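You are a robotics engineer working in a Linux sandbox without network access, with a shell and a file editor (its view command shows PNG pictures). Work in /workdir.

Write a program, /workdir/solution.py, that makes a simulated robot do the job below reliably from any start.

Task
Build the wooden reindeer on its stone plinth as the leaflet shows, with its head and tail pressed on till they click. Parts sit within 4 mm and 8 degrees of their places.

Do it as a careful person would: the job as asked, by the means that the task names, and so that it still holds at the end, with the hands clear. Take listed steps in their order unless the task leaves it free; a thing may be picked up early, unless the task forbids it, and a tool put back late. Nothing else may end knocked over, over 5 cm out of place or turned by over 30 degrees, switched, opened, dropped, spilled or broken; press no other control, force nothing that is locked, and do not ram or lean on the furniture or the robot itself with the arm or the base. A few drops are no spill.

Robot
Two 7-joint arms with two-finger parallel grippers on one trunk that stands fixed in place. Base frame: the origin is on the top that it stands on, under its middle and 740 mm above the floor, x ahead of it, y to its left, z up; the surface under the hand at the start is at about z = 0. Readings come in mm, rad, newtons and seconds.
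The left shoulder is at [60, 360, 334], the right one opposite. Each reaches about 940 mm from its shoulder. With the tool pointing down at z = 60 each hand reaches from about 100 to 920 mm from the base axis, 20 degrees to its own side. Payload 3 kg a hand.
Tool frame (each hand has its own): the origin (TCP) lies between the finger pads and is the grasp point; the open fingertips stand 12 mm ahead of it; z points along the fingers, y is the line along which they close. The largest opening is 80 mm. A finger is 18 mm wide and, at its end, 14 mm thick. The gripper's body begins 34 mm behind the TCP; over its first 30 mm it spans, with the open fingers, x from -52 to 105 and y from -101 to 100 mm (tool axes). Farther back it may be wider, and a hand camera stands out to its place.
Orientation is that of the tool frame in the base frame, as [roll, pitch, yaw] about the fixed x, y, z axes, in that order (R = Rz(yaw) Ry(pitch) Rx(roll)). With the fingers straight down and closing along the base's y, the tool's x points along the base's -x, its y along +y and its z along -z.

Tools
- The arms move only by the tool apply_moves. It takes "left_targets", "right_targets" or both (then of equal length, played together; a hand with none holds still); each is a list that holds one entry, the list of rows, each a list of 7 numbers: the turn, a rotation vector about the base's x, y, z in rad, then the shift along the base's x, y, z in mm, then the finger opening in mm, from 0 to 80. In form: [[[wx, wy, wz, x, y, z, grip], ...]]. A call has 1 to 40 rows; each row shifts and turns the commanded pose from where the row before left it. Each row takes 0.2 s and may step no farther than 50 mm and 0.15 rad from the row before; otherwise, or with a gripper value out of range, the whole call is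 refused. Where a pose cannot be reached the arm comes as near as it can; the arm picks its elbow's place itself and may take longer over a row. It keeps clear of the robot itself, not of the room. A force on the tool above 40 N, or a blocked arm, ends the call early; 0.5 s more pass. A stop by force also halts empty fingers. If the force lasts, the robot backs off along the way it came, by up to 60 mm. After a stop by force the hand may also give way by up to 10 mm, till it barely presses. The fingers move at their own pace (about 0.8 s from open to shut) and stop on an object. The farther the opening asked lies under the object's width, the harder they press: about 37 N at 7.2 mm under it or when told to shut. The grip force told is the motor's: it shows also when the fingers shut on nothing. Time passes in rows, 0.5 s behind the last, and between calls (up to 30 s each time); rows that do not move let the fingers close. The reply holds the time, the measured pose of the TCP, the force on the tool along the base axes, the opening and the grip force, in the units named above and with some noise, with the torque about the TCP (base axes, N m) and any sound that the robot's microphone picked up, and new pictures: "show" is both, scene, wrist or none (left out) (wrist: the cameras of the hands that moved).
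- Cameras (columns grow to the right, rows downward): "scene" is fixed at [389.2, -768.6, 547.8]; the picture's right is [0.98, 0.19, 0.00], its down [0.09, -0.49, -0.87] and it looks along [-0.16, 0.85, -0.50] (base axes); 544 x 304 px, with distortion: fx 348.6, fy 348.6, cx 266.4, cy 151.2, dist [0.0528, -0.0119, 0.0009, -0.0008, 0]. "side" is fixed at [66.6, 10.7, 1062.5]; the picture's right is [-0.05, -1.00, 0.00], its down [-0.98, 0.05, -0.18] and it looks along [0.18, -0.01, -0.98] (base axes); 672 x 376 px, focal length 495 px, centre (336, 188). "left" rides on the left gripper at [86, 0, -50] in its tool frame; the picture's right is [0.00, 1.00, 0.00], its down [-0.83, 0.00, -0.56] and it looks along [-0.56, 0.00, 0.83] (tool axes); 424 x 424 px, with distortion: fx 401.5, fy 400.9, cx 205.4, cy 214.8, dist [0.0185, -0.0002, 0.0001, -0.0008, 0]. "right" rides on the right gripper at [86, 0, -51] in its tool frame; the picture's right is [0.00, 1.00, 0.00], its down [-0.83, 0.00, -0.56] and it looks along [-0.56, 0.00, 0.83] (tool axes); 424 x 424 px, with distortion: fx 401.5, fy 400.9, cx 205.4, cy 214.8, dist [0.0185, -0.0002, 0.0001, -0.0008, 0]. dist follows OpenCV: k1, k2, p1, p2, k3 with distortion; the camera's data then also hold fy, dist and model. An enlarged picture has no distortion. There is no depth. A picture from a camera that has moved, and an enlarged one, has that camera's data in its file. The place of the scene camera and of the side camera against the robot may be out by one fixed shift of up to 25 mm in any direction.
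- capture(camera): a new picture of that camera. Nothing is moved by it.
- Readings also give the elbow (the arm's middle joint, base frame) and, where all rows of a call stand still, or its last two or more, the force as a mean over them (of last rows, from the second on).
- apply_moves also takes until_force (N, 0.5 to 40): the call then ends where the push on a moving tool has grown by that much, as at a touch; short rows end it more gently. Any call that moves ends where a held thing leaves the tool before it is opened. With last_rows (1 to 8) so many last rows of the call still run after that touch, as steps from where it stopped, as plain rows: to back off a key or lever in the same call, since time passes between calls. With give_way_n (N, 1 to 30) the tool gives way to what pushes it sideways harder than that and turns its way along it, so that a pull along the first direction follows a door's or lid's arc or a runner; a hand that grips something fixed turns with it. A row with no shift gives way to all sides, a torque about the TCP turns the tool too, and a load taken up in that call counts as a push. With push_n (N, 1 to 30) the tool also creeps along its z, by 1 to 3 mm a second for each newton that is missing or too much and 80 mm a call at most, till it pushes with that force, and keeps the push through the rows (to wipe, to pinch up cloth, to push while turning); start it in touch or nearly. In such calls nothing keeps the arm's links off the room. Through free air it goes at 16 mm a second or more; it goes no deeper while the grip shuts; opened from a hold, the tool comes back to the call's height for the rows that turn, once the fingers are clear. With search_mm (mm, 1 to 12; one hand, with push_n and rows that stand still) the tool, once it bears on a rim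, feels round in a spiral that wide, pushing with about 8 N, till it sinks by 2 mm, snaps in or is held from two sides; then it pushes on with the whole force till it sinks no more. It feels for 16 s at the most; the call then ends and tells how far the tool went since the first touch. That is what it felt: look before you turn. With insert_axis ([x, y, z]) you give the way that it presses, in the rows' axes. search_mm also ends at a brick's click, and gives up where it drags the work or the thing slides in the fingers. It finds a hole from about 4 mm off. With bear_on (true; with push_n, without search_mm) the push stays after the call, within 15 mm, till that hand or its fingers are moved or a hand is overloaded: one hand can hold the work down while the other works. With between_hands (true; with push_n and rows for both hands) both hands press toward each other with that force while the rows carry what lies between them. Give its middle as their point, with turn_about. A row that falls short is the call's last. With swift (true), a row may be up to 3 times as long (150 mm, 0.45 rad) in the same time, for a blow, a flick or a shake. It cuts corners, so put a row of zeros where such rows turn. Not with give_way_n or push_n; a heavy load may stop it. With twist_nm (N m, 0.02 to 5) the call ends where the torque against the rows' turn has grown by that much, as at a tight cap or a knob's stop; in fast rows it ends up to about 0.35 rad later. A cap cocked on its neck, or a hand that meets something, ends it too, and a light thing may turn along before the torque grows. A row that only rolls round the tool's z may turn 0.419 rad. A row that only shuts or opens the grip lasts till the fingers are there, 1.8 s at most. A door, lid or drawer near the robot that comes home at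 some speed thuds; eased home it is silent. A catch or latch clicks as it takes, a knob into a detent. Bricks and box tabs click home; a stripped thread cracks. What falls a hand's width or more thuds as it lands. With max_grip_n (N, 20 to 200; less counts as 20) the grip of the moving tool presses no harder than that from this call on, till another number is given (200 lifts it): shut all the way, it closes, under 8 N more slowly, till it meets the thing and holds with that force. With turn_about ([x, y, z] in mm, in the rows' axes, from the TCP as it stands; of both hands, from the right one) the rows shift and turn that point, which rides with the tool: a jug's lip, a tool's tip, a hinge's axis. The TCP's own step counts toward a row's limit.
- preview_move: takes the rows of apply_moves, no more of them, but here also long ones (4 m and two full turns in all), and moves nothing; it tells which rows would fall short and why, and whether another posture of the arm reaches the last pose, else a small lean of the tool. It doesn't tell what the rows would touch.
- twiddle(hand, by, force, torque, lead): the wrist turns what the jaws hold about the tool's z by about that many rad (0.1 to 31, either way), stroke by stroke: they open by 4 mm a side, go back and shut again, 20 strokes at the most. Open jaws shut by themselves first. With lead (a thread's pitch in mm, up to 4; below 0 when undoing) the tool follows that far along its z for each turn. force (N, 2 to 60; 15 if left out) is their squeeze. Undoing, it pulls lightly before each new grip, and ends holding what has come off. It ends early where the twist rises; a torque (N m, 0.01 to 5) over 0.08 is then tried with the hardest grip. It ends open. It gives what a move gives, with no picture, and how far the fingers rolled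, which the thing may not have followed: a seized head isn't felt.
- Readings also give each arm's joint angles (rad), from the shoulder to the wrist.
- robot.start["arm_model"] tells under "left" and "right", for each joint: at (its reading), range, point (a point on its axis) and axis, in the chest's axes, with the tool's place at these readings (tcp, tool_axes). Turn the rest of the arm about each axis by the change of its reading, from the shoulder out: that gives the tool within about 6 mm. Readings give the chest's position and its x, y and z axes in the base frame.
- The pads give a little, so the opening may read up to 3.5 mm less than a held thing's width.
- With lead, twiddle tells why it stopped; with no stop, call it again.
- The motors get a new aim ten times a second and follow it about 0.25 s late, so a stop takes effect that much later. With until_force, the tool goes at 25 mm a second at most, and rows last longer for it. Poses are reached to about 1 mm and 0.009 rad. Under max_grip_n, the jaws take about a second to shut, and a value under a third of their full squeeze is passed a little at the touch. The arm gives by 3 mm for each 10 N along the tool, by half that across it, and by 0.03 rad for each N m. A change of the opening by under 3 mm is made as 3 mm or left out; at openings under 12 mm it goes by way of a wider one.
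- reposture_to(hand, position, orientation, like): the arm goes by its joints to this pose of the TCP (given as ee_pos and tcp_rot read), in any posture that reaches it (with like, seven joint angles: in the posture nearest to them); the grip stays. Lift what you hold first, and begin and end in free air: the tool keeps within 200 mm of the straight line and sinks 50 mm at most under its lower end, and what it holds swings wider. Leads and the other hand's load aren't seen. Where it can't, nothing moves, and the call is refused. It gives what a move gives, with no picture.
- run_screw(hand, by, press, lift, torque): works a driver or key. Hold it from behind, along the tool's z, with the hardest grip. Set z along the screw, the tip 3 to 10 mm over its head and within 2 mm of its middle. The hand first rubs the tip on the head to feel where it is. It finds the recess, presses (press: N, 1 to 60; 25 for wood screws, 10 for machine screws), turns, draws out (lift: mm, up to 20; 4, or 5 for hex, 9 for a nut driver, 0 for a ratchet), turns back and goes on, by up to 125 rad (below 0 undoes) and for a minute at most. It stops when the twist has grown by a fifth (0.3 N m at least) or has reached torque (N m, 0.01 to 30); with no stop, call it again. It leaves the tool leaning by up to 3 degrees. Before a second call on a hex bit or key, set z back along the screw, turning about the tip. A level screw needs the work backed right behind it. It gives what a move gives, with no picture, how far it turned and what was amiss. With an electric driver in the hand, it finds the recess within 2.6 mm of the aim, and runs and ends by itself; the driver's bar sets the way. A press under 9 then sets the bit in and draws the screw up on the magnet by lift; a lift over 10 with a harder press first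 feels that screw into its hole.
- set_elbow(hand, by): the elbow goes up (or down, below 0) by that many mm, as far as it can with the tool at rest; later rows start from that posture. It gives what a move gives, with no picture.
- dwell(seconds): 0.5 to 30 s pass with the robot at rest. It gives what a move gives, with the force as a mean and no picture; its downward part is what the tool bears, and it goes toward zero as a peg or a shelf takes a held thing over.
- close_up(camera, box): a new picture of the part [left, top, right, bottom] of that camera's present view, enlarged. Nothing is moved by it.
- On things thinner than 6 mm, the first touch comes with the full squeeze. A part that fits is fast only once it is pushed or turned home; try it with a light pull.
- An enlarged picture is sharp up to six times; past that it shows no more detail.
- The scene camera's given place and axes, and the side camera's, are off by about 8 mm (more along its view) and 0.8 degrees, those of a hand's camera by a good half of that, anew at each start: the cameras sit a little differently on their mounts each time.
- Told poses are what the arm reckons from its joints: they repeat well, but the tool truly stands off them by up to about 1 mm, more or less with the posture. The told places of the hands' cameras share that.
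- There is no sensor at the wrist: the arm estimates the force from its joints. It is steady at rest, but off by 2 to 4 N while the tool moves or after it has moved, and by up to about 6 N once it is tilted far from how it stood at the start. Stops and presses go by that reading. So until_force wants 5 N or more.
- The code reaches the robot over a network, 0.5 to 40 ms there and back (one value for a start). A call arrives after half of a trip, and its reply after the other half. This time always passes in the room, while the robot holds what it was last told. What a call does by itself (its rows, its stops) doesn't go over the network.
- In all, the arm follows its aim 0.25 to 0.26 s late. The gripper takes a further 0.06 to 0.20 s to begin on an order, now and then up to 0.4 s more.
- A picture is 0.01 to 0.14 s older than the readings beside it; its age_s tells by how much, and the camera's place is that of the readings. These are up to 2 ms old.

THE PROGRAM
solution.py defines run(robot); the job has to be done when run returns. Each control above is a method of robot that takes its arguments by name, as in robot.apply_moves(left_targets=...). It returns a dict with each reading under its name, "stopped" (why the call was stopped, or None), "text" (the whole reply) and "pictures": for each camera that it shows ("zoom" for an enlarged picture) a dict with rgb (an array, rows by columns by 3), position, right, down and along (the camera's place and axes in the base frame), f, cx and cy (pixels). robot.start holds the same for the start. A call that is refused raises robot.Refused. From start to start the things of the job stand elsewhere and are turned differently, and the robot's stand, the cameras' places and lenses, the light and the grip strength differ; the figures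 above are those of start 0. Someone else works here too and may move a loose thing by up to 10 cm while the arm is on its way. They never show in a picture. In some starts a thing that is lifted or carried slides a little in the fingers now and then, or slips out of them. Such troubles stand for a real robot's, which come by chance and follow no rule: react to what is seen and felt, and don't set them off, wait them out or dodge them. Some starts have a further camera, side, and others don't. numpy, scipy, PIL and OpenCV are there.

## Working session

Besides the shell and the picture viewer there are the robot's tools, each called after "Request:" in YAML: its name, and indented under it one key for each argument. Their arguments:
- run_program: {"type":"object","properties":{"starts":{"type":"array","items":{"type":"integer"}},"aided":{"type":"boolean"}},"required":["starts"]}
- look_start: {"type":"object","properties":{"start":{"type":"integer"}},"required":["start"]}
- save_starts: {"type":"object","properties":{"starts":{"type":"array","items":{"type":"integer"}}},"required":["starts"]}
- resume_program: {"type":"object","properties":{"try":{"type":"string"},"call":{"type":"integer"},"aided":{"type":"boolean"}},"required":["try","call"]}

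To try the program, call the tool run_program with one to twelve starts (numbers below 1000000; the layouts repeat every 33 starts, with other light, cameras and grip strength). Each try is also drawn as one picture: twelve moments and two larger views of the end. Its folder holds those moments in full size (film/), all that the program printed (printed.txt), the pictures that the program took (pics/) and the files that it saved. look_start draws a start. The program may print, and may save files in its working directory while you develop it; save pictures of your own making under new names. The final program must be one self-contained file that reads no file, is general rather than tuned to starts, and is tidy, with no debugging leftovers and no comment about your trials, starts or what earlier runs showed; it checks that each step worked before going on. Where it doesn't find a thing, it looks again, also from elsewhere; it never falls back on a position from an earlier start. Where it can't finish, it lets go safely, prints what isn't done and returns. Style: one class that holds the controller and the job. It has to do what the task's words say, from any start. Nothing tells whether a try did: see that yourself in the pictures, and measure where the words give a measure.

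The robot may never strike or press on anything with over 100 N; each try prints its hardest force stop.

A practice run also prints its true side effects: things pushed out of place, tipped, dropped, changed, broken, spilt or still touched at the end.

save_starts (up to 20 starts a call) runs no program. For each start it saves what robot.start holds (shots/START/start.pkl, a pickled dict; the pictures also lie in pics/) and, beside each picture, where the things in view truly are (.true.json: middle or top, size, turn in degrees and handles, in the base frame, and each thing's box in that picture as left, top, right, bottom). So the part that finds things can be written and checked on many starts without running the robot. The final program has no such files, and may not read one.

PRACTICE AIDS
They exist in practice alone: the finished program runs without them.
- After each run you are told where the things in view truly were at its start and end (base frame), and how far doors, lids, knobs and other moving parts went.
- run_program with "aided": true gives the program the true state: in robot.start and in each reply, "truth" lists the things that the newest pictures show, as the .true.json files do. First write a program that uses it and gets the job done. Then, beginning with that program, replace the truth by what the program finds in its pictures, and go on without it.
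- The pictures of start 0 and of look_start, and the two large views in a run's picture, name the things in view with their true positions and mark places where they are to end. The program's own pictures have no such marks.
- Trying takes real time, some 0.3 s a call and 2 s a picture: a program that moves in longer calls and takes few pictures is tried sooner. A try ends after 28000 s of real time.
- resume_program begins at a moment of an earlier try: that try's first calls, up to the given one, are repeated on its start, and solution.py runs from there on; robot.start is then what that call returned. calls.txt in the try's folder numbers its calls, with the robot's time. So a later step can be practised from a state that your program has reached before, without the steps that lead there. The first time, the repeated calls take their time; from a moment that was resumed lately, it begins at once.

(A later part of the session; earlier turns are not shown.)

View /tmp/m.png

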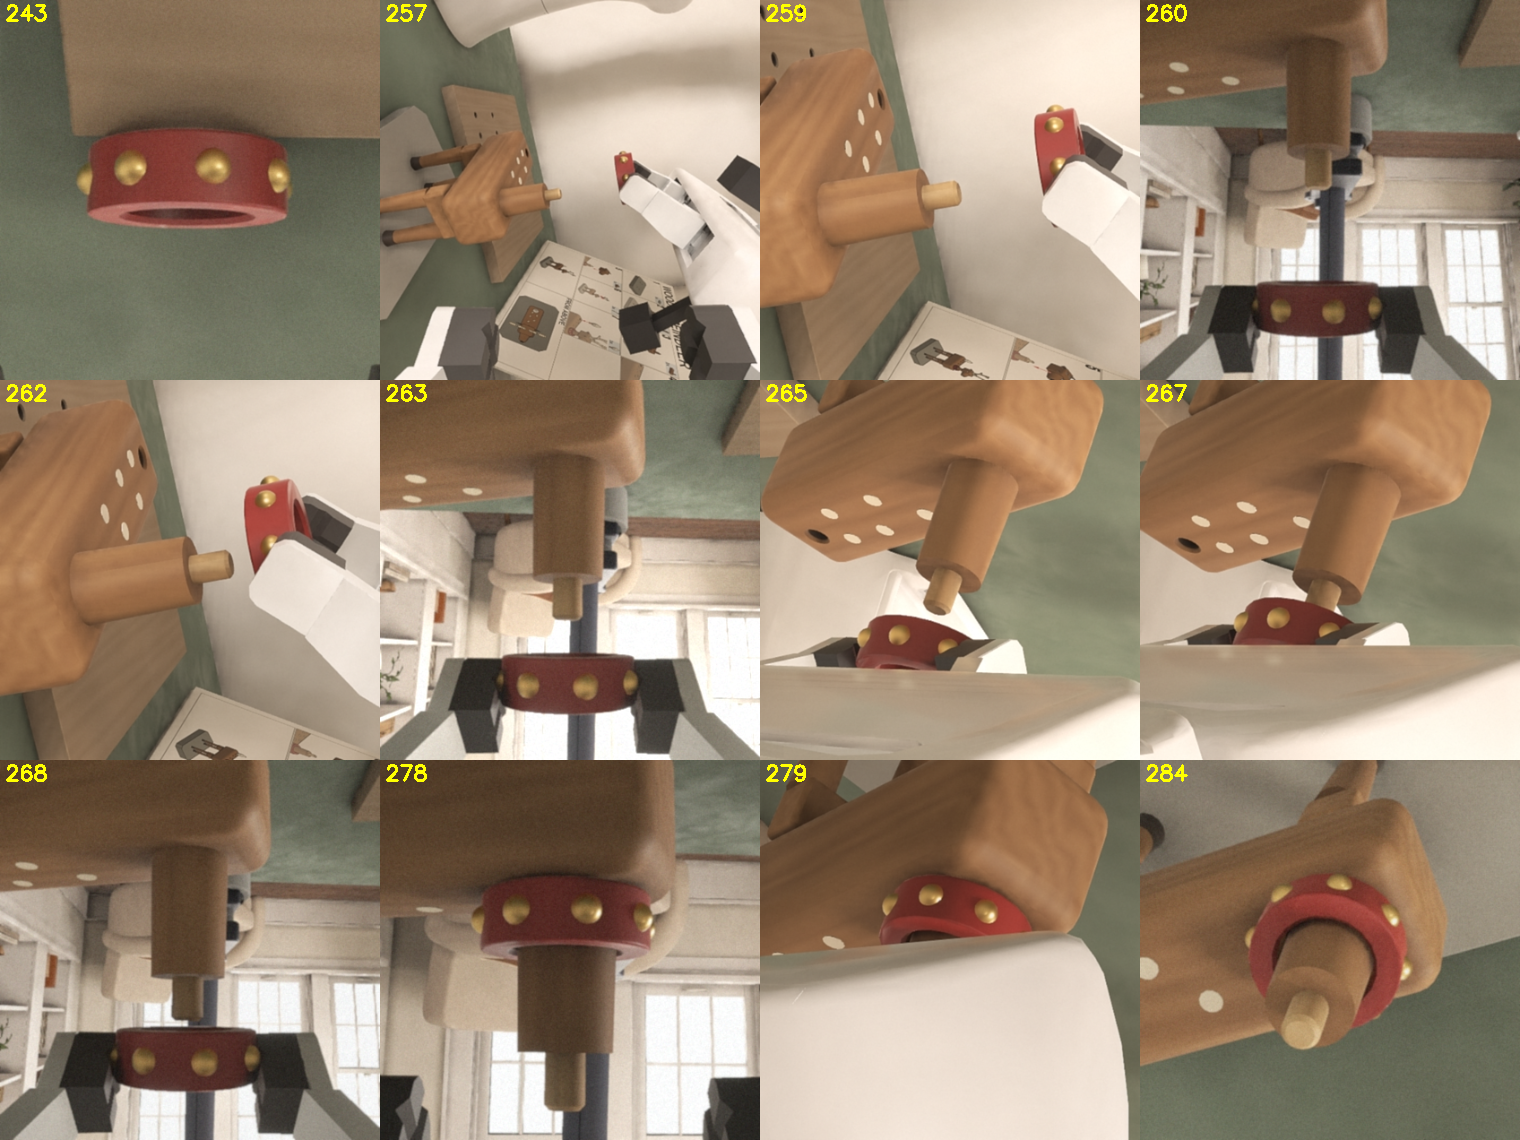

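```bash
cd /workdir && cat dev/b_vis.py; grep -n "^def \|^class " dev/b2_find.py | tr '\n' ' '
```

```text
# ---------------------------------------------------------------- pictures

def make_view(picture, hand):
    """An enlarged picture with its told camera pose, as brightness and two colour differences."""
    u, _, v = np.linalg.svd(np.array([picture["right"], picture["down"], picture["along"]]).T)
    red, green, blue = picture["rgb"].astype(np.float32).transpose(2, 0, 1)
    colours = np.dstack([(red + green + blue) / 3, red - green, (red + green) / 2 - blue])
    told = frame(picture["position"], u @ v)
    return Record(hand=hand, told=told, pose=told, rgb=picture["rgb"], colours=cv2.GaussianBlur(colours, (0, 0), 0.8),
                  f=picture["f"], centre=np.array([picture["cx"], picture["cy"]]), blinds=[])


def project(view, points):
    local = (points - view.pose[:3, 3]) @ view.pose[:3, :3]
    return view.f * local[..., :2] / np.maximum(local[..., 2:], 1) + view.centre


def unproject(view, pixel, height):
    """Where a pixel's ray meets a level plane."""
    ray = view.pose[:3, :3] @ np.r_[(pixel - view.centre) / view.f, 1]
    return view.pose[:3, 3] + ray * (height - view.pose[2, 3]) / ray[2]


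def sample(image, pixels):
    pixels = pixels.astype(np.float32)
    return cv2.remap(image, pixels[..., 0], pixels[..., 1], cv2.INTER_LINEAR, borderMode=cv2.BORDER_REPLICATE)


def outline(view, model, pose, others=()):
    """The contour samples of a thing that a view shows, with their outward normals in the picture."""
    eye = view.pose[:3, 3]
    facing = (model.faces * (carry(inverse(pose), eye) - model.points)[:, None]).sum(2)
    index = np.flatnonzero(facing[:, 0] * facing[:, 1] < 0)
    points = carry(pose, model.points[index])
    pixels = project(view, points)
    keep = ((pixels > 4) & (pixels < np.array(view.colours.shape[1::-1]) - 5)).all(1)
    for blind, at, margin in [(model, pose, -0.2), *others, *view.blinds]:
        keep[keep] = ~hidden(points[keep], eye, blind, at, margin)
    index, points, pixels = index[keep], points[keep], pixels[keep]
    across = np.cross(model.tangents[index] @ pose[:3, :3].T, unit(points - eye))
    foreshortening = np.linalg.norm(across, axis=1)
    across *= np.sign((across * (model.faces[index].sum(1) @ pose[:3, :3].T)).sum(1))[:, None]
    flat = (across @ view.pose[:3, :3])[:, :2]
    depth = (points - eye) @ view.pose[:3, 2]
    return Record(points=points, pixels=pixels, normals=unit(flat), tones=model.tones[index], scale=view.f / depth,
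                  across=across / np.maximum(np.linalg.norm(flat, axis=1), 1e-9)[:, None],
                  weights=np.minimum(model.lengths[index] * foreshortening, 2.0))


def find_edges(view, line, reach):
    """Along each contour normal: where the picture has edges (mm outward), and how clear they are."""
    steps = np.arange(-reach - 2, reach + 3)
    tangents = line.normals[:, ::-1] * [-1, 1]
    rays = line.pixels[:, None] + steps[:, None] * line.normals[:, None]
    profile = sum(sample(view.colours, rays + k * tangents[:, None]) for k in (-2, 0, 2)) / 3
    change = profile[:, 2:] - profile[:, :-2]
    level = profile[:, 1:-1, :1] + 12
    change[..., 1:] -= change[..., :1] * profile[:, 1:-1, 1:] / level
    slope = np.linalg.norm(change * [1, 2.5, 2.0], axis=2)
    before, peak, after = slope[:, :-2], slope[:, 1:-1], slope[:, 2:]
    is_peak = (peak >= before) & (peak > after)
    offsets = steps[2:-2] + 0.5 * (before - after) / np.minimum(before - 2 * peak + after, -1e-9) * is_peak
    contrast = is_peak * peak / level[:, 1:-1, 0]
    clarity = contrast ** 2 / (contrast ** 2 + 0.08 ** 2) * np.sqrt(contrast / contrast.max(1, keepdims=True).clip(1e-6))
    return offsets / line.scale[:, None], clarity


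def match(view, line):
    """The share of a contour that lies on clear edges."""
    if line.weights.sum() < 8:
        return 0.0
    offsets, clarity = find_edges(view, line, 4)
    width = np.hypot(0.35, 0.7 / line.scale)[:, None]
    return float((clarity * np.exp(-0.5 * (offsets / width) ** 2)).max(1) @ line.weights / line.weights.sum())


def leeway(things, joined):
    """The covariance of things' twists: each one's own slack, and the sway that joined things share with the first."""
    blocks = [np.kron(np.eye(2), thing.slack_axes) * thing.slack for thing in things]
    blocks += [np.diag(PLAY) * (1 if k else 0.1) for k in range(len(joined))]
    shared = np.zeros((len(blocks), 6, 6))
    for lever, thing in zip(shared[len(things):], joined):
        lever += np.eye(6)
        lever[3:, :3] = np.cross(np.eye(3), carry(thing.pose, thing.pivot) - joined[0].pose[:3, 3]).T
    root = np.hstack([block_diag(*blocks), shared.reshape(-1, 6) * SWAY])
    return root @ root.T


def fit(views, things, widths, joined=(), mounts=None):
    """Move things, and each view a little, till the models' contours lie on the pictures' edges.

    A thing's slack (radians and mm about its pivot, in its slack_axes) holds it to where it was expected.
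    Joined things move mostly as one. With mounts (a correction of each hand camera's place) those are fitted too.
    """
    hands = list(mounts or ())
    stiffness = np.linalg.inv(block_diag(
        leeway(things, joined), np.diag(np.array(VIEW_SLACK * len(views) + MOUNT_SLACK * len(hands), float) ** 2)))
    things = [*things, *joined]
    view_at, mount_at = 6 * len(things), 6 * (len(things) + len(views))
    expected = [thing.pose for thing in things]
    state = np.zeros(len(stiffness))
    for k, hand in enumerate(hands):
        state[mount_at + 6 * k:mount_at + 6 * k + 6] = twist_between(np.eye(4), mounts[hand])
    rest = [view.pose for view in views]
    for width in widths:
        rows, found, weights, blur = [], [], [], []
        for j, view in enumerate(views):
            for i, thing in enumerate(things):
                line = outline(view, thing.model, thing.pose, [(o.model, o.pose, -0.2) for o in things if o is not thing])
                if len(line.points) < 4:
                    continue
                spread = np.hypot(width, 0.7 / line.scale)
                offsets, clarity = find_edges(view, line, int(np.ceil(2.6 * (spread * line.scale).mean())))
                row = np.zeros((len(offsets), len(state)))
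                row[:, 6 * i:6 * i + 6] = np.hstack(
                    [np.cross(line.points - carry(thing.pose, thing.pivot), line.across), line.across])
                camera = -np.hstack([np.cross(line.points - view.pose[:3, 3], line.across) @ view.pose[:3, :3],
                                     line.across @ view.pose[:3, :3]])
                row[:, view_at + 6 * j:view_at + 6 * j + 6] = camera
                if hands:
                    k = mount_at + 6 * hands.index(view.hand)
                    row[:, k:k + 6] = camera
                rows.append(row)
                found.append((offsets, clarity))
                weights.append(line.weights / np.hypot(0.7, 1 / line.scale) ** 2)
                blur.append(spread[:, None])
        step = np.zeros(len(state))
        for _ in range(6 if rows else 0):
            normal, pull = stiffness.copy(), -stiffness @ state
            for row, (offsets, clarity), weight, spread in zip(rows, found, weights, blur):
                belief = clarity * np.exp(-0.5 * ((offsets - (row @ step)[:, None]) / spread) ** 2)
                total = belief.sum(1) + 1e-12
                trusted = row.T * (weight * total / (total + 0.15))
                normal += trusted @ row
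                pull += trusted @ ((belief * offsets).sum(1) / total)
            step = np.linalg.solve(normal, pull)
        state += step
        for i, thing in enumerate(things):
            thing.pose = nudged(expected[i], state[6 * i:6 * i + 6], carry(expected[i], thing.pivot))
        for k, hand in enumerate(hands):
            mounts[hand] = nudged(np.eye(4), state[mount_at + 6 * k:mount_at + 6 * k + 6], np.zeros(3))
        for j, view in enumerate(views):
            base = view.told @ mounts[view.hand] if hands else rest[j]
            view.pose = base @ nudged(np.eye(4), state[view_at + 6 * j:view_at + 6 * j + 6], np.zeros(3))

5:def make_thing(kind, pose, slack=LOOSE): 10:def fitted(views, thing, widths, joined=(), others=()): 19:def best_fit(views, starts, joined): 32:def moved(thing, twist): 39:def on_seat(kind, seat): 47:def shows(view, point, border=20): 52:def middle(thing): 56:def spacing(a, b): 61:def lowest(thing): 65:def fallen(thing): 70:def refined(views, thing): 79:def without(things, thing): 83:def blinds_of(things, margin=-0.2): 88:def parent_of(kind, things): 93:def grid(centre, half, cell, height): 99:def cast(view, points, plan): 106:def fill(image, cells, value=1): 110:def flatten(view, plan): 128:def tint(logs): 133:def ramp(value, low, high): 137:def table_tint(views): 145:def usual(image, span): 150:def tone_map(logs, tone, table, cell): 172:def pattern(inside, free, cell): 179:def mosaic(views, plan, tone, tints): 187:def find_slab(image, plan, corners, yaws=range(0, 180, 3)): 201:def find_plinth(views, tints): 214:def find_boards(views, tints): 223:def find_room(views, tints): 231:def find_sheet(views, tints, room): 240:def resting(model, rests): 249:def hunt(views, kind, centre, reach, tints, floors, rests): 282:def spots(views, tone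, tints, height): 299:def agreement(views, thing, others=()): 306:def identify(views, kind, centre, reach, tints, others, tries, floors, rests=None): 323:def recognise(views, thing, tints, others): 337:def apart(a, b): 343:def overlap(a, b): 353:def grasps(kind): 370:def crowding(tools, widths, obstacles, margin, rise): 383:def grasp_costs(kind, poses, obstacles, margin, slant): 401:def pinches(thing, axes): 422:def layings(kind, holds): 436:def downward(yaws, slants): 441:def pegged(thing): 446:def course(tools, rises): 451:def upright_twin(thing): 
```

```bash
cd /workdir && cat dev/dbg.py | head -150; cat dev/replay2.py; cat runs/028_start401/pics/278_zoom.json
```

```text
import time as _time, pickle as _pickle, sys as _sys, traceback as _tb
np.set_printoptions(suppress=True, precision=2, linewidth=200)
_OUT = []
_DIR = '.'
def _p(*a):
    _OUT.append(' '.join(str(x) for x in a))
    open(_DIR + '/trace.txt', 'a').write(_OUT[-1] + '\n')
class Logged:
    def __init__(s, robot):
        s.r = robot; s.start = robot.start; s.Refused = robot.Refused; s.log = [('start', {}, robot.start)]
    def __getattr__(s, name):
        f = getattr(s.r, name)
        def call(**k):
            try: rep = f(**k)
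            except s.Refused as e:
                s.log.append((name, k, str(e))); _p('     REFUSED', name, str(e)[:200]); raise
            s.log.append((name, k, rep))
            if rep.get('stopped') and 'as much as was asked' not in rep['stopped']: _p('     STOP', len(s.log) - 1, name, rep['stopped'][:300])
            if name == 'preview_move' and 'short' in rep['text']: _p('     PREVIEW', rep['text'][:300])
            extra = [x for x in rep if x not in ('stopped', 'text', 'time_s', 'pictures', 'truth') and not x.startswith(('left', 'right', 'chest', 'stopped in', 'head pan', 'stops so'))]
            if name in ('apply_moves', 'reposture_to', 'dwell') and extra: _p('     NOTE', len(s.log) - 1, [(x, rep[x]) for x in extra])
            return rep
        return call
def _pose(p):
    return '%s yaw %.1f tilt %.1f' % (p[:3, 3].round(1), np.degrees(np.arctan2(p[1, 0], p[0, 0])), angle(p[:3, 2], Z))
def _draw(views, things, name):
    ims = []
    views = [copy.copy(v) for v in views]; things = [copy.copy(t) for t in things]
    if views and len(things) > 1: fit(views, [], (3, 2, 1.2, .7), [copy.copy(t) for t in things])
    for view in views:
        im = np.ascontiguousarray(view.rgb[..., ::-1])
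        for t in things:
            for u in outline(view, t.model, t.pose, [(o.model, o.pose, -.2) for o in things if o is not t]).pixels:
                cv2.circle(im, tuple(np.round(u * 16).astype(int)), 5, (255, 255, 0), -1, cv2.LINE_AA, 4)
        ims.append(im)
    if ims: cv2.imwrite(_DIR + '/' + name + '.jpg', np.hstack(ims))
_LAST = {}
def _keep(name):
    f = globals()[name]
    def g(*a, **k):
        _LAST[name] = f(*a, **k); return _LAST[name]
    globals()[name] = g
for _n in ('recognise', 'best_fit', 'fitted'): _keep(_n)
def _wrap(name, after):
    f = getattr(ReindeerBuilder, name, None)
    if f is None: return
    def g(self, *a, **k):
        t0 = _time.process_time(); n0 = len(self._views)
        r = f(self, *a, **k)
        text = after(self, r, [v for v in self._views[n0:] if v], *a, **k)
        if text is not None: _p('%d %s:' % (len(self.robot.log) - 1, name), text, '(%.0fs)' % (_time.process_time() - t0) if _time.process_time() - t0 > 3 else '')
        return r
    setattr(ReindeerBuilder, name, g)
ReindeerBuilder._views = []
def _snap(s, r, v, *a, **k):
    s._views.append(r)
    if len(s._views) > 12: s._views[-13] = None
_wrap('snap', _snap)
_wrap('calibrate', lambda s, r, v, p: '%s %s agree %s mounts %s' % (r, _pose(p.pose), np.array([agreement([w], p) for w in v]), [twist_between(np.eye(4), m) * [57.3, 57.3, 57.3, 1, 1, 1] for m in s.mounts.values()]))
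_loose = lambda s, r, v, *a, **k: '%s boards %s\n' % (_pose(s.built[0].pose), [_pose(b.pose) for b in s.boards]) + '\n'.join('      %s %s tilt %.0f sc %.2f' % (t.kind, middle(t).round(), angle(t.pose[:3, 2], Z), getattr(t, 'score', 0)) for t in s.loose)
_wrap('survey', _loose); _wrap('search', _loose)
def _insp(s, r, v, t, *a):
    _draw(v[-2:], [t], 'd%03d_inspect_%s' % (len(s.robot.log) - 1, t.kind))
    return '%s %s %s mid %s %s agree [%.2f]' % (r, v[0].hand if v else '', t.kind, middle(t).round(1), _pose(t.pose), getattr(_LAST.get('recognise'), 'score', 0))
_wrap('inspect', _insp)
_wrap('best_plan', lambda s, r, v, t, *a, **k: 'None' if r is None else '%s%s cost %.1f w %s hold %s slant %.0f %.0f goal %s q %s %s' % ('' if r.final else 'DETOUR ', r.hand, r.cost, r.width, r.hold[:3, 3].round(1), angle((r.start @ r.hold)[:3, 2], -Z), angle((r.goal @ r.hold)[:3, 2], -Z), _pose(r.goal), r.pick_joints[1], r.place_joints[1]))
_wrap('pinch_plan', lambda s, r, v, t: 'None' if r is None else '%s cost %.1f w %.1f hold %s axis %s slant %.0f down %s' % (r.hand, r.cost, r.width, r.hold[:3, 3].round(1), r.hold[:3, 1].round(2), angle(r.lift, Z), -t.pose[2, :3]))
def _pick(s, r, v, t, plan):
    if not r: _draw(v, [t], 'd%03d_pick_%s' % (len(s.robot.log) - 1, t.kind))
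    return '%s gap %s force %s shift %s agree %s' % (r, s.gap(plan.hand), s.force(plan.hand), twist_between(plan.start, t.pose, t.model.centre)[3:], '[%.2f]' % _LAST['fitted'].match)
_wrap('pick', _pick)
def _meas(s, r, v, hand, views, slack, least):
    t = s.held(hand); _draw(views, [t] + s.built, 'd%03d_measure_%s' % (len(s.robot.log) - 1, t.kind))
    plan = s._plan; g = s.goal_of(t.kind, plan); tip = carry(inverse(plan.twin), np.mean(PARTS[t.kind].tips, 0))
    d = twist_between(plan.hold, inverse(s.load[hand].grip)) * [57.3, 57.3, 57.3, 1, 1, 1]
    return '%s agree [%.2f] n %d inhand %s off %s base %s' % (bool(r), _LAST['best_fit'].match, len(views), d.round(1), (twist_between(g, t.pose, tip) * [57.3, 57.3, 57.3, 1, 1, 1]).round(1), (twist_between(np.eye(4), s.offset, g[:3, 3]) * [57.3, 57.3, 57.3, 1, 1, 1]).round(1))
_wrap('measure', _meas)
def _off(s, hand):
    t = s.held(hand); plan = s._plan; tip = carry(inverse(plan.twin), np.mean(PARTS[t.kind].tips, 0))
    return (twist_between(s.goal_of(t.kind, plan), t.pose, tip) * [57.3, 57.3, 57.3, 1, 1, 1]).round(1)
_wrap('align', lambda s, r, v, hand, plan, h: 'h %s off %s' % (h, _off(s, hand)) if h < 2 else None)
_wrap('lower', lambda s, r, v, hand, *a: '%s %s F %s gap %s off %s' % (r, np.round(a, 1), s.force(hand), s.gap(hand), _off(s, hand) if s.load[hand] and getattr(s._plan, 'final', 0) and s.load[hand].thing.kind == ORDER[len(s.built) - 1] else '') if a[0] > 2 else None)
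_wrap('watch', lambda s, r, v, hand, plan, *e: 'ok %d %s' % (len(e), s.joints(OTHER[hand])) if r else 'FAILED %d' % len(e))
_wrap('look', lambda s, r, v, *a, **k: None if r else 'FAILED')
_wrap('route', lambda s, r, v, hand, q, o, w, n, *t: None if w[2] else 'LOW %s %s' % (hand, 'FAILED' if r is None else len(r)))
_wrap('travel', lambda s, r, v, hand, q, *a: None if r else 'FAILED %s %s' % (hand, q))
_wrap('park', lambda s, r, v, hand: None if r else 'FAILED ' + hand)
def _ss(s, r, v, cam):
    if not r: _draw(v, s.built, 'd%03d_moved' % (len(s.robot.log) - 1))
    return None if r else 'FALSE %s' % _pose(s.built[0].pose)
_wrap('stands_still', _ss)
_wrap('press', lambda s, r, v, hand, l: 'clicked %s %s' % (s.clicked, _off(s, hand) if s.load[hand] else ''))
_wrap('come_near', lambda s, r, v, hand, q, p: '%s %s last %s dq %s' % (r, hand, s.robot.log[-1][0], (s.joints(hand) - q)))
_wrap('follow_sheet', lambda s, r, v, *a: '%s match %.2f' % (_pose(s.sheet.pose), s.sheet.match))
_wrap('blocker', lambda s, r, v, *a: str(r and r.kind))
_wrap('thumb', lambda s, r, v, *a: 'THUMB')
_wrap('drag', lambda s, r, v, *a: 'DRAG')
_wrap('touch', lambda s, r, v, *a: '%s %s' % (r, _pose(s.tool(r)) if r else ''))
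_wrap('put_away', lambda s, r, v, *a: 'PUT AWAY')
_wrap('lay_down', lambda s, r, v, *a: 'laid at %s' % middle(s.loose[-1]).round())
_wrap('carry_over', lambda s, r, v, *a: None if r else 'FAILED')
_wrap('line_up', lambda s, r, v, *a: None if r else 'FAILED')
_wrap('slide_home', lambda s, r, v, *a: None if r else 'FAILED')
def _seen(s, r, v, kind, seat):
    _draw(v, s.built + ([r] if r else []), 'd%03d_seat_%s' % (len(s.robot.log) - 1, kind))
    return '%s agree [%.2f] n %d off %s' % ('NONE' if r is None else 'seen', _LAST['best_fit'].match, len(v), (twist_between(seat, _LAST['best_fit'].pose) * [57.3, 57.3, 57.3, 1, 1, 1]).round(1))
_wrap('seen_on_seat', _seen)
_pk = ReindeerBuilder.pick
def _pick2(self, thing, plan):
    self._plan = plan; return _pk(self, thing, plan)
ReindeerBuilder.pick = _pick2
def _fp(s, r, v, kind):
    if not r: return '%s FALSE' % kind
    t = s.built[-1]
    par = next(b for b in s.built if b.kind == PARTS[kind].parent)
    return 'DONE %s mid %s rel %s t=%.0f\n' % (kind, middle(t).round(1), _pose(inverse(par.pose) @ t.pose), s.state['time_s'])
_wrap('fit_part', _fp)
SABOTAGE = 0.0
_rp = ReindeerBuilder.reposture
def _rp2(self, hand, joints, pose=None, splits=3):
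    if SABOTAGE and self.load[hand] and self.holding(hand) and self.load[hand].thing.kind not in self.__dict__.setdefault('_dropped', []) \
            and _RNG.random() < SABOTAGE:
        self._dropped.append(self.load[hand].thing.kind)
        _rp(self, hand, self.joints(hand) + _RNG.random() * (joints - self.joints(hand)))
        if self.holding(hand):
            _p('     SABOTAGE', self.load[hand].thing.kind, middle(self.held(hand)).round())
            self.jaws(hand, self.gap(hand) + 8); self.robot.dwell(seconds=1.0); self.jaws(hand, 0)
        self.state = dict(self.state, stopped='the held thing left the tool')
        return False
    return _rp(self, hand, joints, pose, splits)
ReindeerBuilder.reposture = _rp2
def run(robot):
    global _RNG
    _RNG = np.random.default_rng(int(robot.start['pictures']['left']['rgb'].sum()))
    robot = Logged(robot); t0 = _time.time()
    try:
        b = ReindeerBuilder(robot)
        try: b.build()
        finally: b.withdraw()
    except Exception:
        _p(_tb.format_exc()[-1500:]); print('ENDED BY', _tb.format_exc()[-200:])
    finally:
        _p('real %.0f cpu %.0f mem %d' % (_time.time() - t0, _time.process_time(), __import__('resource').getrusage(0).ru_maxrss >> 10))
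        open(_DIR + '/trace.txt', 'w').write('\n'.join(_OUT))
        if _DIR == '.': _pickle.dump(robot.log, open('log.pkl', 'wb'))
"""Replays a run's log through its own solution and dumps the fitting cases."""
import sys,pickle,importlib.util,copy,os
d='/workdir/runs/'+sys.argv[1]
spec=importlib.util.spec_from_file_location('sol',d+'/solution.py'); S=importlib.util.module_from_spec(spec); sys.modules['sol']=S; spec.loader.exec_module(S)
log=pickle.load(open(d+'/log.pkl','rb'))
class Ref(Exception): pass
class Fake:
    Refused=Ref
    def __init__(s): s.start=log[0][2]; s.i=0
    def __getattr__(s,name):
        def call(**k):
            s.i+=1; n,kk,rep=log[s.i]
            if s.i>int(sys.argv[2]): raise KeyError("end")
            assert n==name,(s.i,n,name)
            if isinstance(rep,str): raise Ref(rep)
            return rep
        return call
os.makedirs('/tmp/rp',exist_ok=True); S._DIR='/tmp/rp'
cases=[]; B=S.ReindeerBuilder
def slim(v): return dict(rgb=v.rgb,told=v.told,pose=v.pose,f=v.f,centre=v.centre,hand=v.hand,blinds=list(v.blinds))
def th(t): return copy.copy(t)
def wrap(name,before,after):
    f=getattr(B,name)
    def g(self,*a,**k):
        n0=len(self._views); c=before(self,*a,**k); r=f(self,*a,**k)
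        c.update(after(self,r,self._views[n0:])); c.update(name=name,call=fake.i,tints=self.tints,run=sys.argv[1]); cases.append(c); return r
    setattr(B,name,g)
snap=B.snap
def snap2(self,*a,**k):
    v=snap(self,*a,**k); v.first=v.pose; return v
B.snap=snap2
def fresh(v): return dict(slim(v),pose=v.first)
wrap('measure',lambda s,hand,views,slack,*a:dict(views=[fresh(v) for v in views],thing=th(s.held(hand)),built=[th(b) for b in s.built],hand=hand,tool=s.tool(hand),slack=slack),lambda s,r,v:dict(result=r))
wrap('seen_on_seat',lambda s,kind,seat:dict(kind=kind,seat=seat,built=[th(b) for b in s.built]),lambda s,r,v:dict(result=r is not None,views=[fresh(w) for w in v]))
wrap('inspect',lambda s,t,*a:dict(boards=[th(b) for b in s.boards],thing=th(t),others=[th(b) for b in s.built+s.loose if b is not t]),lambda s,r,v:dict(result=r,views=[fresh(w) for w in v[:2]]))
wrap('reach_for',lambda s,t,plan:dict(boards=[th(b) for b in s.boards],hold=plan.hold,width=plan.width,margin=plan.margin,thing=S.make_thing(t.kind,plan.start),others=[th(b) for b in s.built+s.loose if b is not t]),lambda s,r,v:dict(result=r,views=[fresh(w) for w in v[:1]]))
def world(s): return dict(state={k:v for k,v in s.state.items() if k!='pictures'},arms=s.arms,load={h:copy.copy(l) for h,l in s.load.items()},built=[th(b) for b in s.built],loose=[th(b) for b in s.loose],boards=s.boards,bounds=s.bounds,sheet=s.sheet,mounts=s.mounts,misses=list(s.misses),aim=dict(s.aim),told_mount=s.told_mount,opening=dict(s.opening),decoys=list(s.decoys))
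wrap('travel',lambda s,hand,q,*a:dict(world=world(s),hand=hand,goal=q,views=None),lambda s,r,v:dict(result=r))
wrap('best_plan',lambda s,t:dict(world=world(s),index=[o is t for o in s.loose].index(True),views=None),lambda s,r,v:dict(result=r))
fake=Fake(); S.run(fake)
print(sys.argv[1],len(cases),fake.i,len(log)-1,S._OUT[-2][-200:])
pickle.dump(cases,open('/tmp/cases_%s.pkl'%sys.argv[1],'wb'))
{"position": [466.8, 41.1, 156.2], "right": [0.0681, -0.9977, -0.007], "down": [-0.2118, -0.0213, 0.9771], "along": [-0.975, -0.0651, -0.2128], "f": 760.3, "cx": 220.1, "cy": 156.8, "age_s": 0.03}
```

```bash
cd /workdir && sed -n 1,92p dev/b2_find.py; sed -n 240,350p dev/b2_find.py; grep -n "def snap" -A22 dev/c_motion.py; cat dev/consts.py | sed -n 1,75p
```

```text
# ---------------------------------------------------------------- finding things

def make_thing(kind, pose, slack=LOOSE):
    model = MODELS[kind]
    return Record(kind=kind, model=model, pose=pose, pivot=model.centre, slack_axes=np.eye(3), slack=slack)


def fitted(views, thing, widths, joined=(), others=()):
    """A copy of a thing fitted to views, with its match from 0 to 1 and fitted copies of the joined things."""
    thing, views = copy.copy(thing), [copy.copy(view) for view in views]
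    thing.joined = [copy.copy(other) for other in joined]
    fit(views, [thing], widths, thing.joined)
    thing.match = agreement(views, thing, [*thing.joined, *others])
    return thing


def best_fit(views, starts, joined):
    """The best fit of a thing from several starts (the likeliest first), to views brought in line with joined things."""
    views, joined = [copy.copy(view) for view in views], [copy.copy(other) for other in joined]
    for view in views:
        view.blinds = view.blinds + [(starts[0].model, starts[0].pose, 2.0)]
    fit(views, [], (3, 2, 1.2, 0.7), joined)
    for view in views:
        view.blinds.pop()
    tries = [fitted(views, start, (2.5, 1.4, 0.7), others=joined) for start in starts]
    best = max(tries, key=lambda thing: thing.match + 0.03 * (thing is tries[0]))
    return fitted(views, best, (0.9, 0.6, 0.4), joined)


def moved(thing, twist):
    """A copy of a thing, turned about its pivot and shifted, along its slack axes."""
    thing = copy.copy(thing)
    thing.pose = nudged(thing.pose, np.kron(np.eye(2), thing.slack_axes) @ twist, carry(thing.pose, thing.pivot))
    return thing


def on_seat(kind, seat):
    """The ways in which a part may sit on a seat: home, leaning a little, or partway in."""
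    thing = make_thing(kind, seat, SEATED)
    thing.pivot, thing.slack_axes = np.zeros(3), seat[:3, :3]
    leans = [(0.07 * x, 0.07 * y, 0, 0, 0, 0) for x, y in ((0, 0), (-1, 0), (1, 0), (0, -1), (0, 1))]
    return [moved(thing, twist) for twist in leans + [(0, 0, 0, 0, 0, z) for z in range(3, PARTS[kind].depth + 3, 3)]]


def shows(view, point, border=20):
    pixel = project(view, point)
    return bool(((pixel > border) & (pixel < np.array(view.rgb.shape[1::-1]) - border)).all())


def middle(thing):
    return carry(thing.pose, thing.model.centre)


def spacing(a, b):
    """How far apart two things' middles are, seen from above."""
    return np.linalg.norm((middle(a) - middle(b))[:2])


def lowest(thing):
    return carry(thing.pose, thing.model.corners)[:, 2].min()


def fallen(thing):
    """A part as it is expected after it has been let go: on the table below."""
    return make_thing(thing.kind, shifted(thing.pose, min(0, BOARD_TOP / 2 - lowest(thing)) * Z))


def refined(views, thing):
    """A found part's pose fitted finely; one that lies about is taken to rest on the surface next below it."""
    thing = fitted(views, make_thing(thing.kind, thing.pose), (1.5, 1, 0.6, 0.4))
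    drop = min(lowest(thing) - np.array([*FLOORS, PLINTH_TOP]), key=lambda height: abs(height - 1))
    if abs(drop) < 4 and angle(thing.pose[:3, 2], Z) > 10:
        thing = fitted(views, make_thing(thing.kind, shifted(thing.pose, -drop * Z), RESTING), (1.5, 1, 0.6, 0.4))
    return thing.pose


def without(things, thing):
    return [other for other in things if other is not thing]


def blinds_of(things, margin=-0.2):
    """Things as far as they bar a camera's sight."""
    return [(thing.model, thing.pose, margin) for thing in things]


def parent_of(kind, things):
    """The one of these things that a part of this kind goes onto."""
    return next(thing for thing in things if thing.kind == PARTS[kind].parent)


def resting(model, rests):
    """The poses in which a part stands, sticks or lies on the plane z = 0, with its middle over the origin."""
    poses = []
    for down, sunk, yaws in rests:
        for axes in turn(Z, np.array(yaws)) @ swing(down, -Z):
            poses.append(frame([*-(axes @ model.centre)[:2], -(model.corners @ axes[2]).min() - sunk], axes))
    return np.array(poses)


def hunt(views, kind, centre, reach, tints, floors, rests):
    """Poses near a place in which a part's silhouette fits the colours of views, best first, with their scores."""
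    model, tone = MODELS[kind], PARTS[kind].tone
    cell = float(np.clip(model.radius / 30, 0.8, 1.8))
    poses = np.vstack([frame([*centre[:2], floor]) @ resting(model, rests) for floor in floors])
    height = carry(poses, model.centre)[:, 2].mean()
    pieces = [(s.tone == tone, carry(poses, s.points)) for s in model.solids if not s.paint]
    steps, total, weight = int(reach / cell), 0, 0
    for view in views:
        eye = view.pose[:3, 3]
        half = model.radius * 1.3 * np.linalg.norm(eye - [*centre[:2], height]) / (eye[2] - height) + 10
        small = grid(centre, half, cell, height)
        large = grid(centre, (small.size[0] / 2 + steps) * cell, cell, height)
        logs, seen = flatten(view, large)
        share = cv2.resize(seen.astype(np.float32), (5, 5), interpolation=cv2.INTER_AREA)[1:4, 1:4].mean()
        if share < 0.6:
            continue
        image = np.where(seen, tone_map(logs, tone, tints[view.hand], cell), np.float32(0.3))
        cells, scores = [(main, cast(view, points, small)) for main, points in pieces], []
        for k in range(len(poses)):
            labels = np.zeros(small.size, np.uint8)
            for main, points in sorted(cells, key=lambda piece: piece[0]):
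                fill(labels, points[k], 1 + main)
            scores.append(cv2.matchTemplate(image, pattern(labels >> 1, labels > 0, cell), cv2.TM_CCORR))
        total, weight = total + share ** 3 * np.array(scores), weight + share ** 3
    if not weight:
        return []
    scores = total.reshape(len(poses), -1) / weight
    shifts = (np.array(np.unravel_index(scores.argmax(1), total.shape[1:]))[::-1].T - steps) * cell
    poses = frame(np.c_[shifts, np.zeros(len(poses))]) @ poses
    return [(scores[k].max(), poses[k]) for k in np.argsort(-scores.max(1))]


def spots(views, tone, tints, height):
    """Places where views show a patch of a material's colour and of a part's size, largest first."""
    found = []
    for view in views:
        plan = grid(unproject(view, view.centre, height), 360, 1.5, height)
        logs, seen = flatten(view, plan)
        mask = (tone_map(logs, tone, tints[view.hand], plan.cell) > 0.55) & seen
        _, _, stats, centres = cv2.connectedComponentsWithStats(mask.astype(np.uint8))
        found += [(area, plan.low + centre * plan.cell) for area, centre in zip(stats[1:, 4] * plan.cell ** 2, centres[1:])
                  if 90 < area < 12000]
    places = []
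    for _, place in sorted(found, key=lambda spot: -spot[0]):
        if all(np.linalg.norm(place - other) > 24 for other in places):
            places.append(place)
    return places


def agreement(views, thing, others=()):
    """How well a thing's contour lies on edges in those views that show it, from 0 to 1."""
    lines = [outline(view, thing.model, thing.pose, [(o.model, o.pose, -0.2) for o in others]) for view in views]
    lengths = np.array([line.weights.sum() for line in lines])
    return float(lengths @ [match(view, line) for view, line in zip(views, lines)] / (lengths.sum() + 15))


def identify(views, kind, centre, reach, tints, others, tries, floors, rests=None):
    """The part of a kind that fits views best near a place, with a score from 0 to 1; or None."""
    tried, best = [], None
    for score, pose in hunt(views, kind, centre, reach, tints, floors, rests or PARTS[kind].rests):
        if len(tried) == tries or score < 0.22:
            break
        thing = make_thing(kind, pose)
        if any(apart(thing, other) < 0.2 * thing.model.radius for other in tried):
            continue
        tried.append(thing)
        thing = fitted([view for view in views if shows(view, middle(thing), 0)], thing, (2.5, 1.5, 0.9, 0.6), others=others)
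        thing.score = 0.7 * thing.match + 0.3 * score
        if best is None or thing.score > best.score:
            best = thing
    return best


def recognise(views, thing, tints, others):
    """A part as close views show it near where it is expected, or None. The hunt is widened till it fits well."""
    floors = FLOORS if lowest(thing) < 50 else lowest(thing) + np.array([0, 12])
    best, least = None, 0.52
    for share, rests, tries in ((0, None, 6), (0.5, None, 16), (0.17, TUMBLED, 24)):
        reach = 18 + share * thing.model.radius
        found = identify(views, thing.kind, middle(thing), reach, tints, others, tries, floors, rests)
        if found and found.score > least and not any(overlap(found, other) for other in others):
            best, least = found, found.score + 0.02
        if least > 0.72:
            break
    return best


def apart(a, b):
    """How far two poses of a part differ, in mm at the part's worst corner, given its symmetries."""
    corners = a.model.corners[::8]
    return np.linalg.norm(carry(a.pose @ PARTS[a.kind].twins, corners) - carry(b.pose, corners), axis=2).max(1).min()


def overlap(a, b):
    """Whether two things fill much the same place; a thing that only lies on the plinth doesn't."""
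    skin = -2 if "plinth" in (a.kind, b.kind) else 2
    return any((distance(carry(p.pose, p.model.skin)[:, None], 0.0, boxes_of(q)) < skin).mean() > 0.3
               for p, q in ((a, b), (b, a)))


# ---------------------------------------------------------------- grasps
257:    def snap(self, hand, target=None, size=0):
258-        """A picture from a hand's camera, enlarged so as to span a size (mm) round a target."""
259-        height, width = self.lens["rgb"].shape[:2]
260-        half, middle = min(height, width) / 2, np.array([width, height]) / 2
261-        if target is not None:
262-            local = carry(inverse(self.camera(hand)), target)
263-            scale = self.lens["f"] / max(local[2], 30)
264-            half = np.clip(scale * size / 2, half / 4, half)
265-            middle = np.clip(local[:2] * scale + [self.lens["cx"], self.lens["cy"]], half, 2 * middle - half)
266-        corner = np.floor(middle - half).astype(int)
267-        box = [*corner.tolist(), *(corner + int(2 * half)).tolist()]
268-        view = make_view(self.robot.close_up(camera=hand, box=box)["pictures"]["zoom"], hand)
269-        view.pose = view.told @ self.mounts[hand]
270-        view.blinds = [(hand_shape(round(self.gap(h)), h != hand), self.tool(h), 1.2 if h == hand else 2.0) for h in HANDS]
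271-        return view
272-
273-    def view_poses(self, hand, target, directions, ranges, rolls):
274-        """Tool poses whose camera looks at a target from directions, distances and rolls; with the direction of each."""
275-        toward = -unit(directions)
276-        right = unit(np.cross(Z + 1e-3 * X, -toward))
277-        axes = np.stack([right, np.cross(toward, right), toward], -1)
278-        cameras = (frame(target, axes)[:, None, None] @ frame(-np.outer(ranges, Z))[:, None] @ frame(axes=turn(Z, rolls)))
279-        return cameras.reshape(-1, 4, 4) @ inverse(self.camera(hand, np.eye(4))), np.repeat(



# ---------------------------------------------------------------- the kit

PLINTH_TOP, BOARD_TOP = 22.0, 18.0
FLOORS = (0, BOARD_TOP)
ORDER = ("leg", "leg", "body", "collar", "head", "antler", "antler", "tail")
MODELS = {"plinth": plinth_shape(), "board": board_shape(), "sheet": sheet_shape(), "leg": leg_shape(), "body": body_shape(),
          "collar": collar_shape(), "head": head_shape(), "antler": antler_shape(), "tail": tail_shape()}
ROUND, HALF_ROUND = range(0, 360, 15), range(0, 180, 15)
SAME, FLIPPED, SPUN = (frame(axes=turn(Z, yaws)) for yaws in ([0], [0, 180], ROUND))

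# tone: the material that gives it away.        twins: its symmetries.
# rests: (what points down, how deep it sticks in a board, yaws).
# lays: the sides on which it may be laid down, the handiest first.
# holds: (point, closing axis, width, how far the pads may sit off the point, cost).
# parent, seats: where it belongs.              tips: its points that meet the parent first.
# depth: how far it slides home from there.     clicks: whether it has to be pressed till it clicks.
PARTS = {
    "leg": Record(
        tone="wood", twins=FLIPPED, rests=[(-Z, 14, HALF_ROUND), (X, 0, ROUND), (Y, 0, ROUND)],
        lays=[X], holds=[((0, 0, 58), X, 16, 7, 0), ((0, 0, 48), Y, 44, 9, 0.8), ((0, 0, 22), Y, 43, 9, 1.5)],
        parent="plinth", seats=frame([[-40, 0, 0], [40, 0, 0]]), tips=[(0, -15, -14), (0, 15, -14)], depth=14, clicks=False),
    "body": Record(
        tone="wood", twins=SAME, rests=[(-Z, 0, ROUND), (Y, 0, ROUND), (-Y, 0, ROUND), ((-0.4, 0, 0.9), 0, ROUND)],
        lays=[-Z, Y, -Y], holds=[((-3, 0, 22), Y, 42, 9, 0), ((-3, 0, 20), Z, 40, 9, 1), ((43, 0, 57), X, 20, 5, 3)],
        parent="plinth", seats=frame([0, 0, 70]) @ FLIPPED, tips=[(-40, 0, 0), (40, 0, 0)], depth=14, clicks=False),
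    "collar": Record(
        tone="red", twins=np.vstack([SPUN, frame(axes=turn(X, 180)) @ SPUN]),
        rests=[(-Z, 0, [0]), ((0.4, 0, -0.9), 0, ROUND), ((1, 0, -1), 0, ROUND), (X, 0, HALF_ROUND)],
        lays=[-Z, X], holds=[((0, 0, 0), Y, 36, 7, 0), ((-9, 0, 0), Z, 12, 7, 2)],
        parent="body", seats=frame([[43, 0, 46]]), tips=[(0, 0, -6)], depth=43, clicks=False),
    "head": Record(
        tone="wood", twins=SAME,
        rests=[(-Z, 0, ROUND), (Z, 0, ROUND), (-X, 0, ROUND), ((0, 0.9, -0.45), 0, ROUND), ((0, -0.9, -0.45), 0, ROUND)],
        lays=[-Z, -X, Z], holds=[((2, 0, 15), Y, 34, 9, 0), ((3, 0, 16), Z, 32, 7, 1), ((16.5, 0, 17.3), X, 69, 4, 1.5)],
        parent="body", seats=frame([[43, 0, 72]]), tips=[(0, 0, 0)], depth=11, clicks=True),
    "antler": Record(
        tone="white", twins=SAME, rests=[(-Z, 12, ROUND), (X, 0, ROUND), (-X, 0, ROUND)],
        lays=[X, -X], holds=[((0, 17, 39), X, 6, 6, 0), ((0, 8, 22), (0, 0.826, -0.564), 5.2, 9, 2)],
        parent="head", seats=frame([[-2, 8.5, 32], [-2, -8.5, 32]]) @ FLIPPED, tips=[(0, 0, -12)], depth=12, clicks=False),
    "tail": Record(
        tone="white", twins=SPUN, rests=[(-Z, 12, [0]), (X, 0, ROUND)],
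        lays=[X], holds=[((0, 0, 11.5), Y, 17, 6, 0), ((0, 0, 8), Z, 40, 6, 2)],
        parent="body", seats=frame([[-48, 0, 40]]), tips=[(0, 0, -12)], depth=12, clicks=True)}

# Any way up, for a part that has fallen and leans on something.
TUMBLED = [(down, 0, ROUND) for down in itertools.product(range(-2, 3), repeat=3) if np.abs(down).max() == 2]

# How far a fit may move a thing: three turns (rad) and three shifts (mm).
LOOSE = (0.15, 0.15, 0.3, 10, 10, 6)
LEVEL = (0.002, 0.002, 0.1, 15, 15, 0.3)
KNOWN = (0.02, 0.02, 0.04, 3, 3, 0.7)
RESTING = (0.03, 0.03, 0.1, 4, 4, 0.15)
TRIM = (0.001, 0.001, 0.008, 2, 2, 0.15)
SEATED = (0.05, 0.05, 0.1, 2, 2, 3)
HELD = (0.015, 0.12, 0.015, 4, 1, 4)
FIRM = (0.005, 0.02, 0.005, 0.5, 0.3, 0.5)
# The same for a built part against the others, for all of them together, for a view, and for a camera on its hand.
PLAY = (0.01, 0.01, 0.02, 0.6, 0.6, 0.5)
SWAY = (0.003, 0.003, 0.01, 1.5, 1.5, 0.8)
VIEW_SLACK = (0.002, 0.002, 0.002, 0.8, 0.8, 0.8)
MOUNT_SLACK = (0.012, 0.012, 0.012, 8, 8, 8)

# How a part may have turned and slid between the pads, along the tool's axes.
SLIPS = [(0, tilt, 0, x, 0, z) for tilt in (0, -0.12, 0.12, -0.35, 0.35, -0.6, 0.6)
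         for x in (0, -5, 5) for z in (0, -5, 5, 10, 15)]

# Ways to slant a downward tool about its level closing axis.
SLANTS = np.arange(-60, 61, 15)

BLUSH = np.array([0.83, -0.55])
APPROACH, LIFT, ABOVE_PARTS = 45.0, 60.0, 112.0
ATTEMPTS = 24
```

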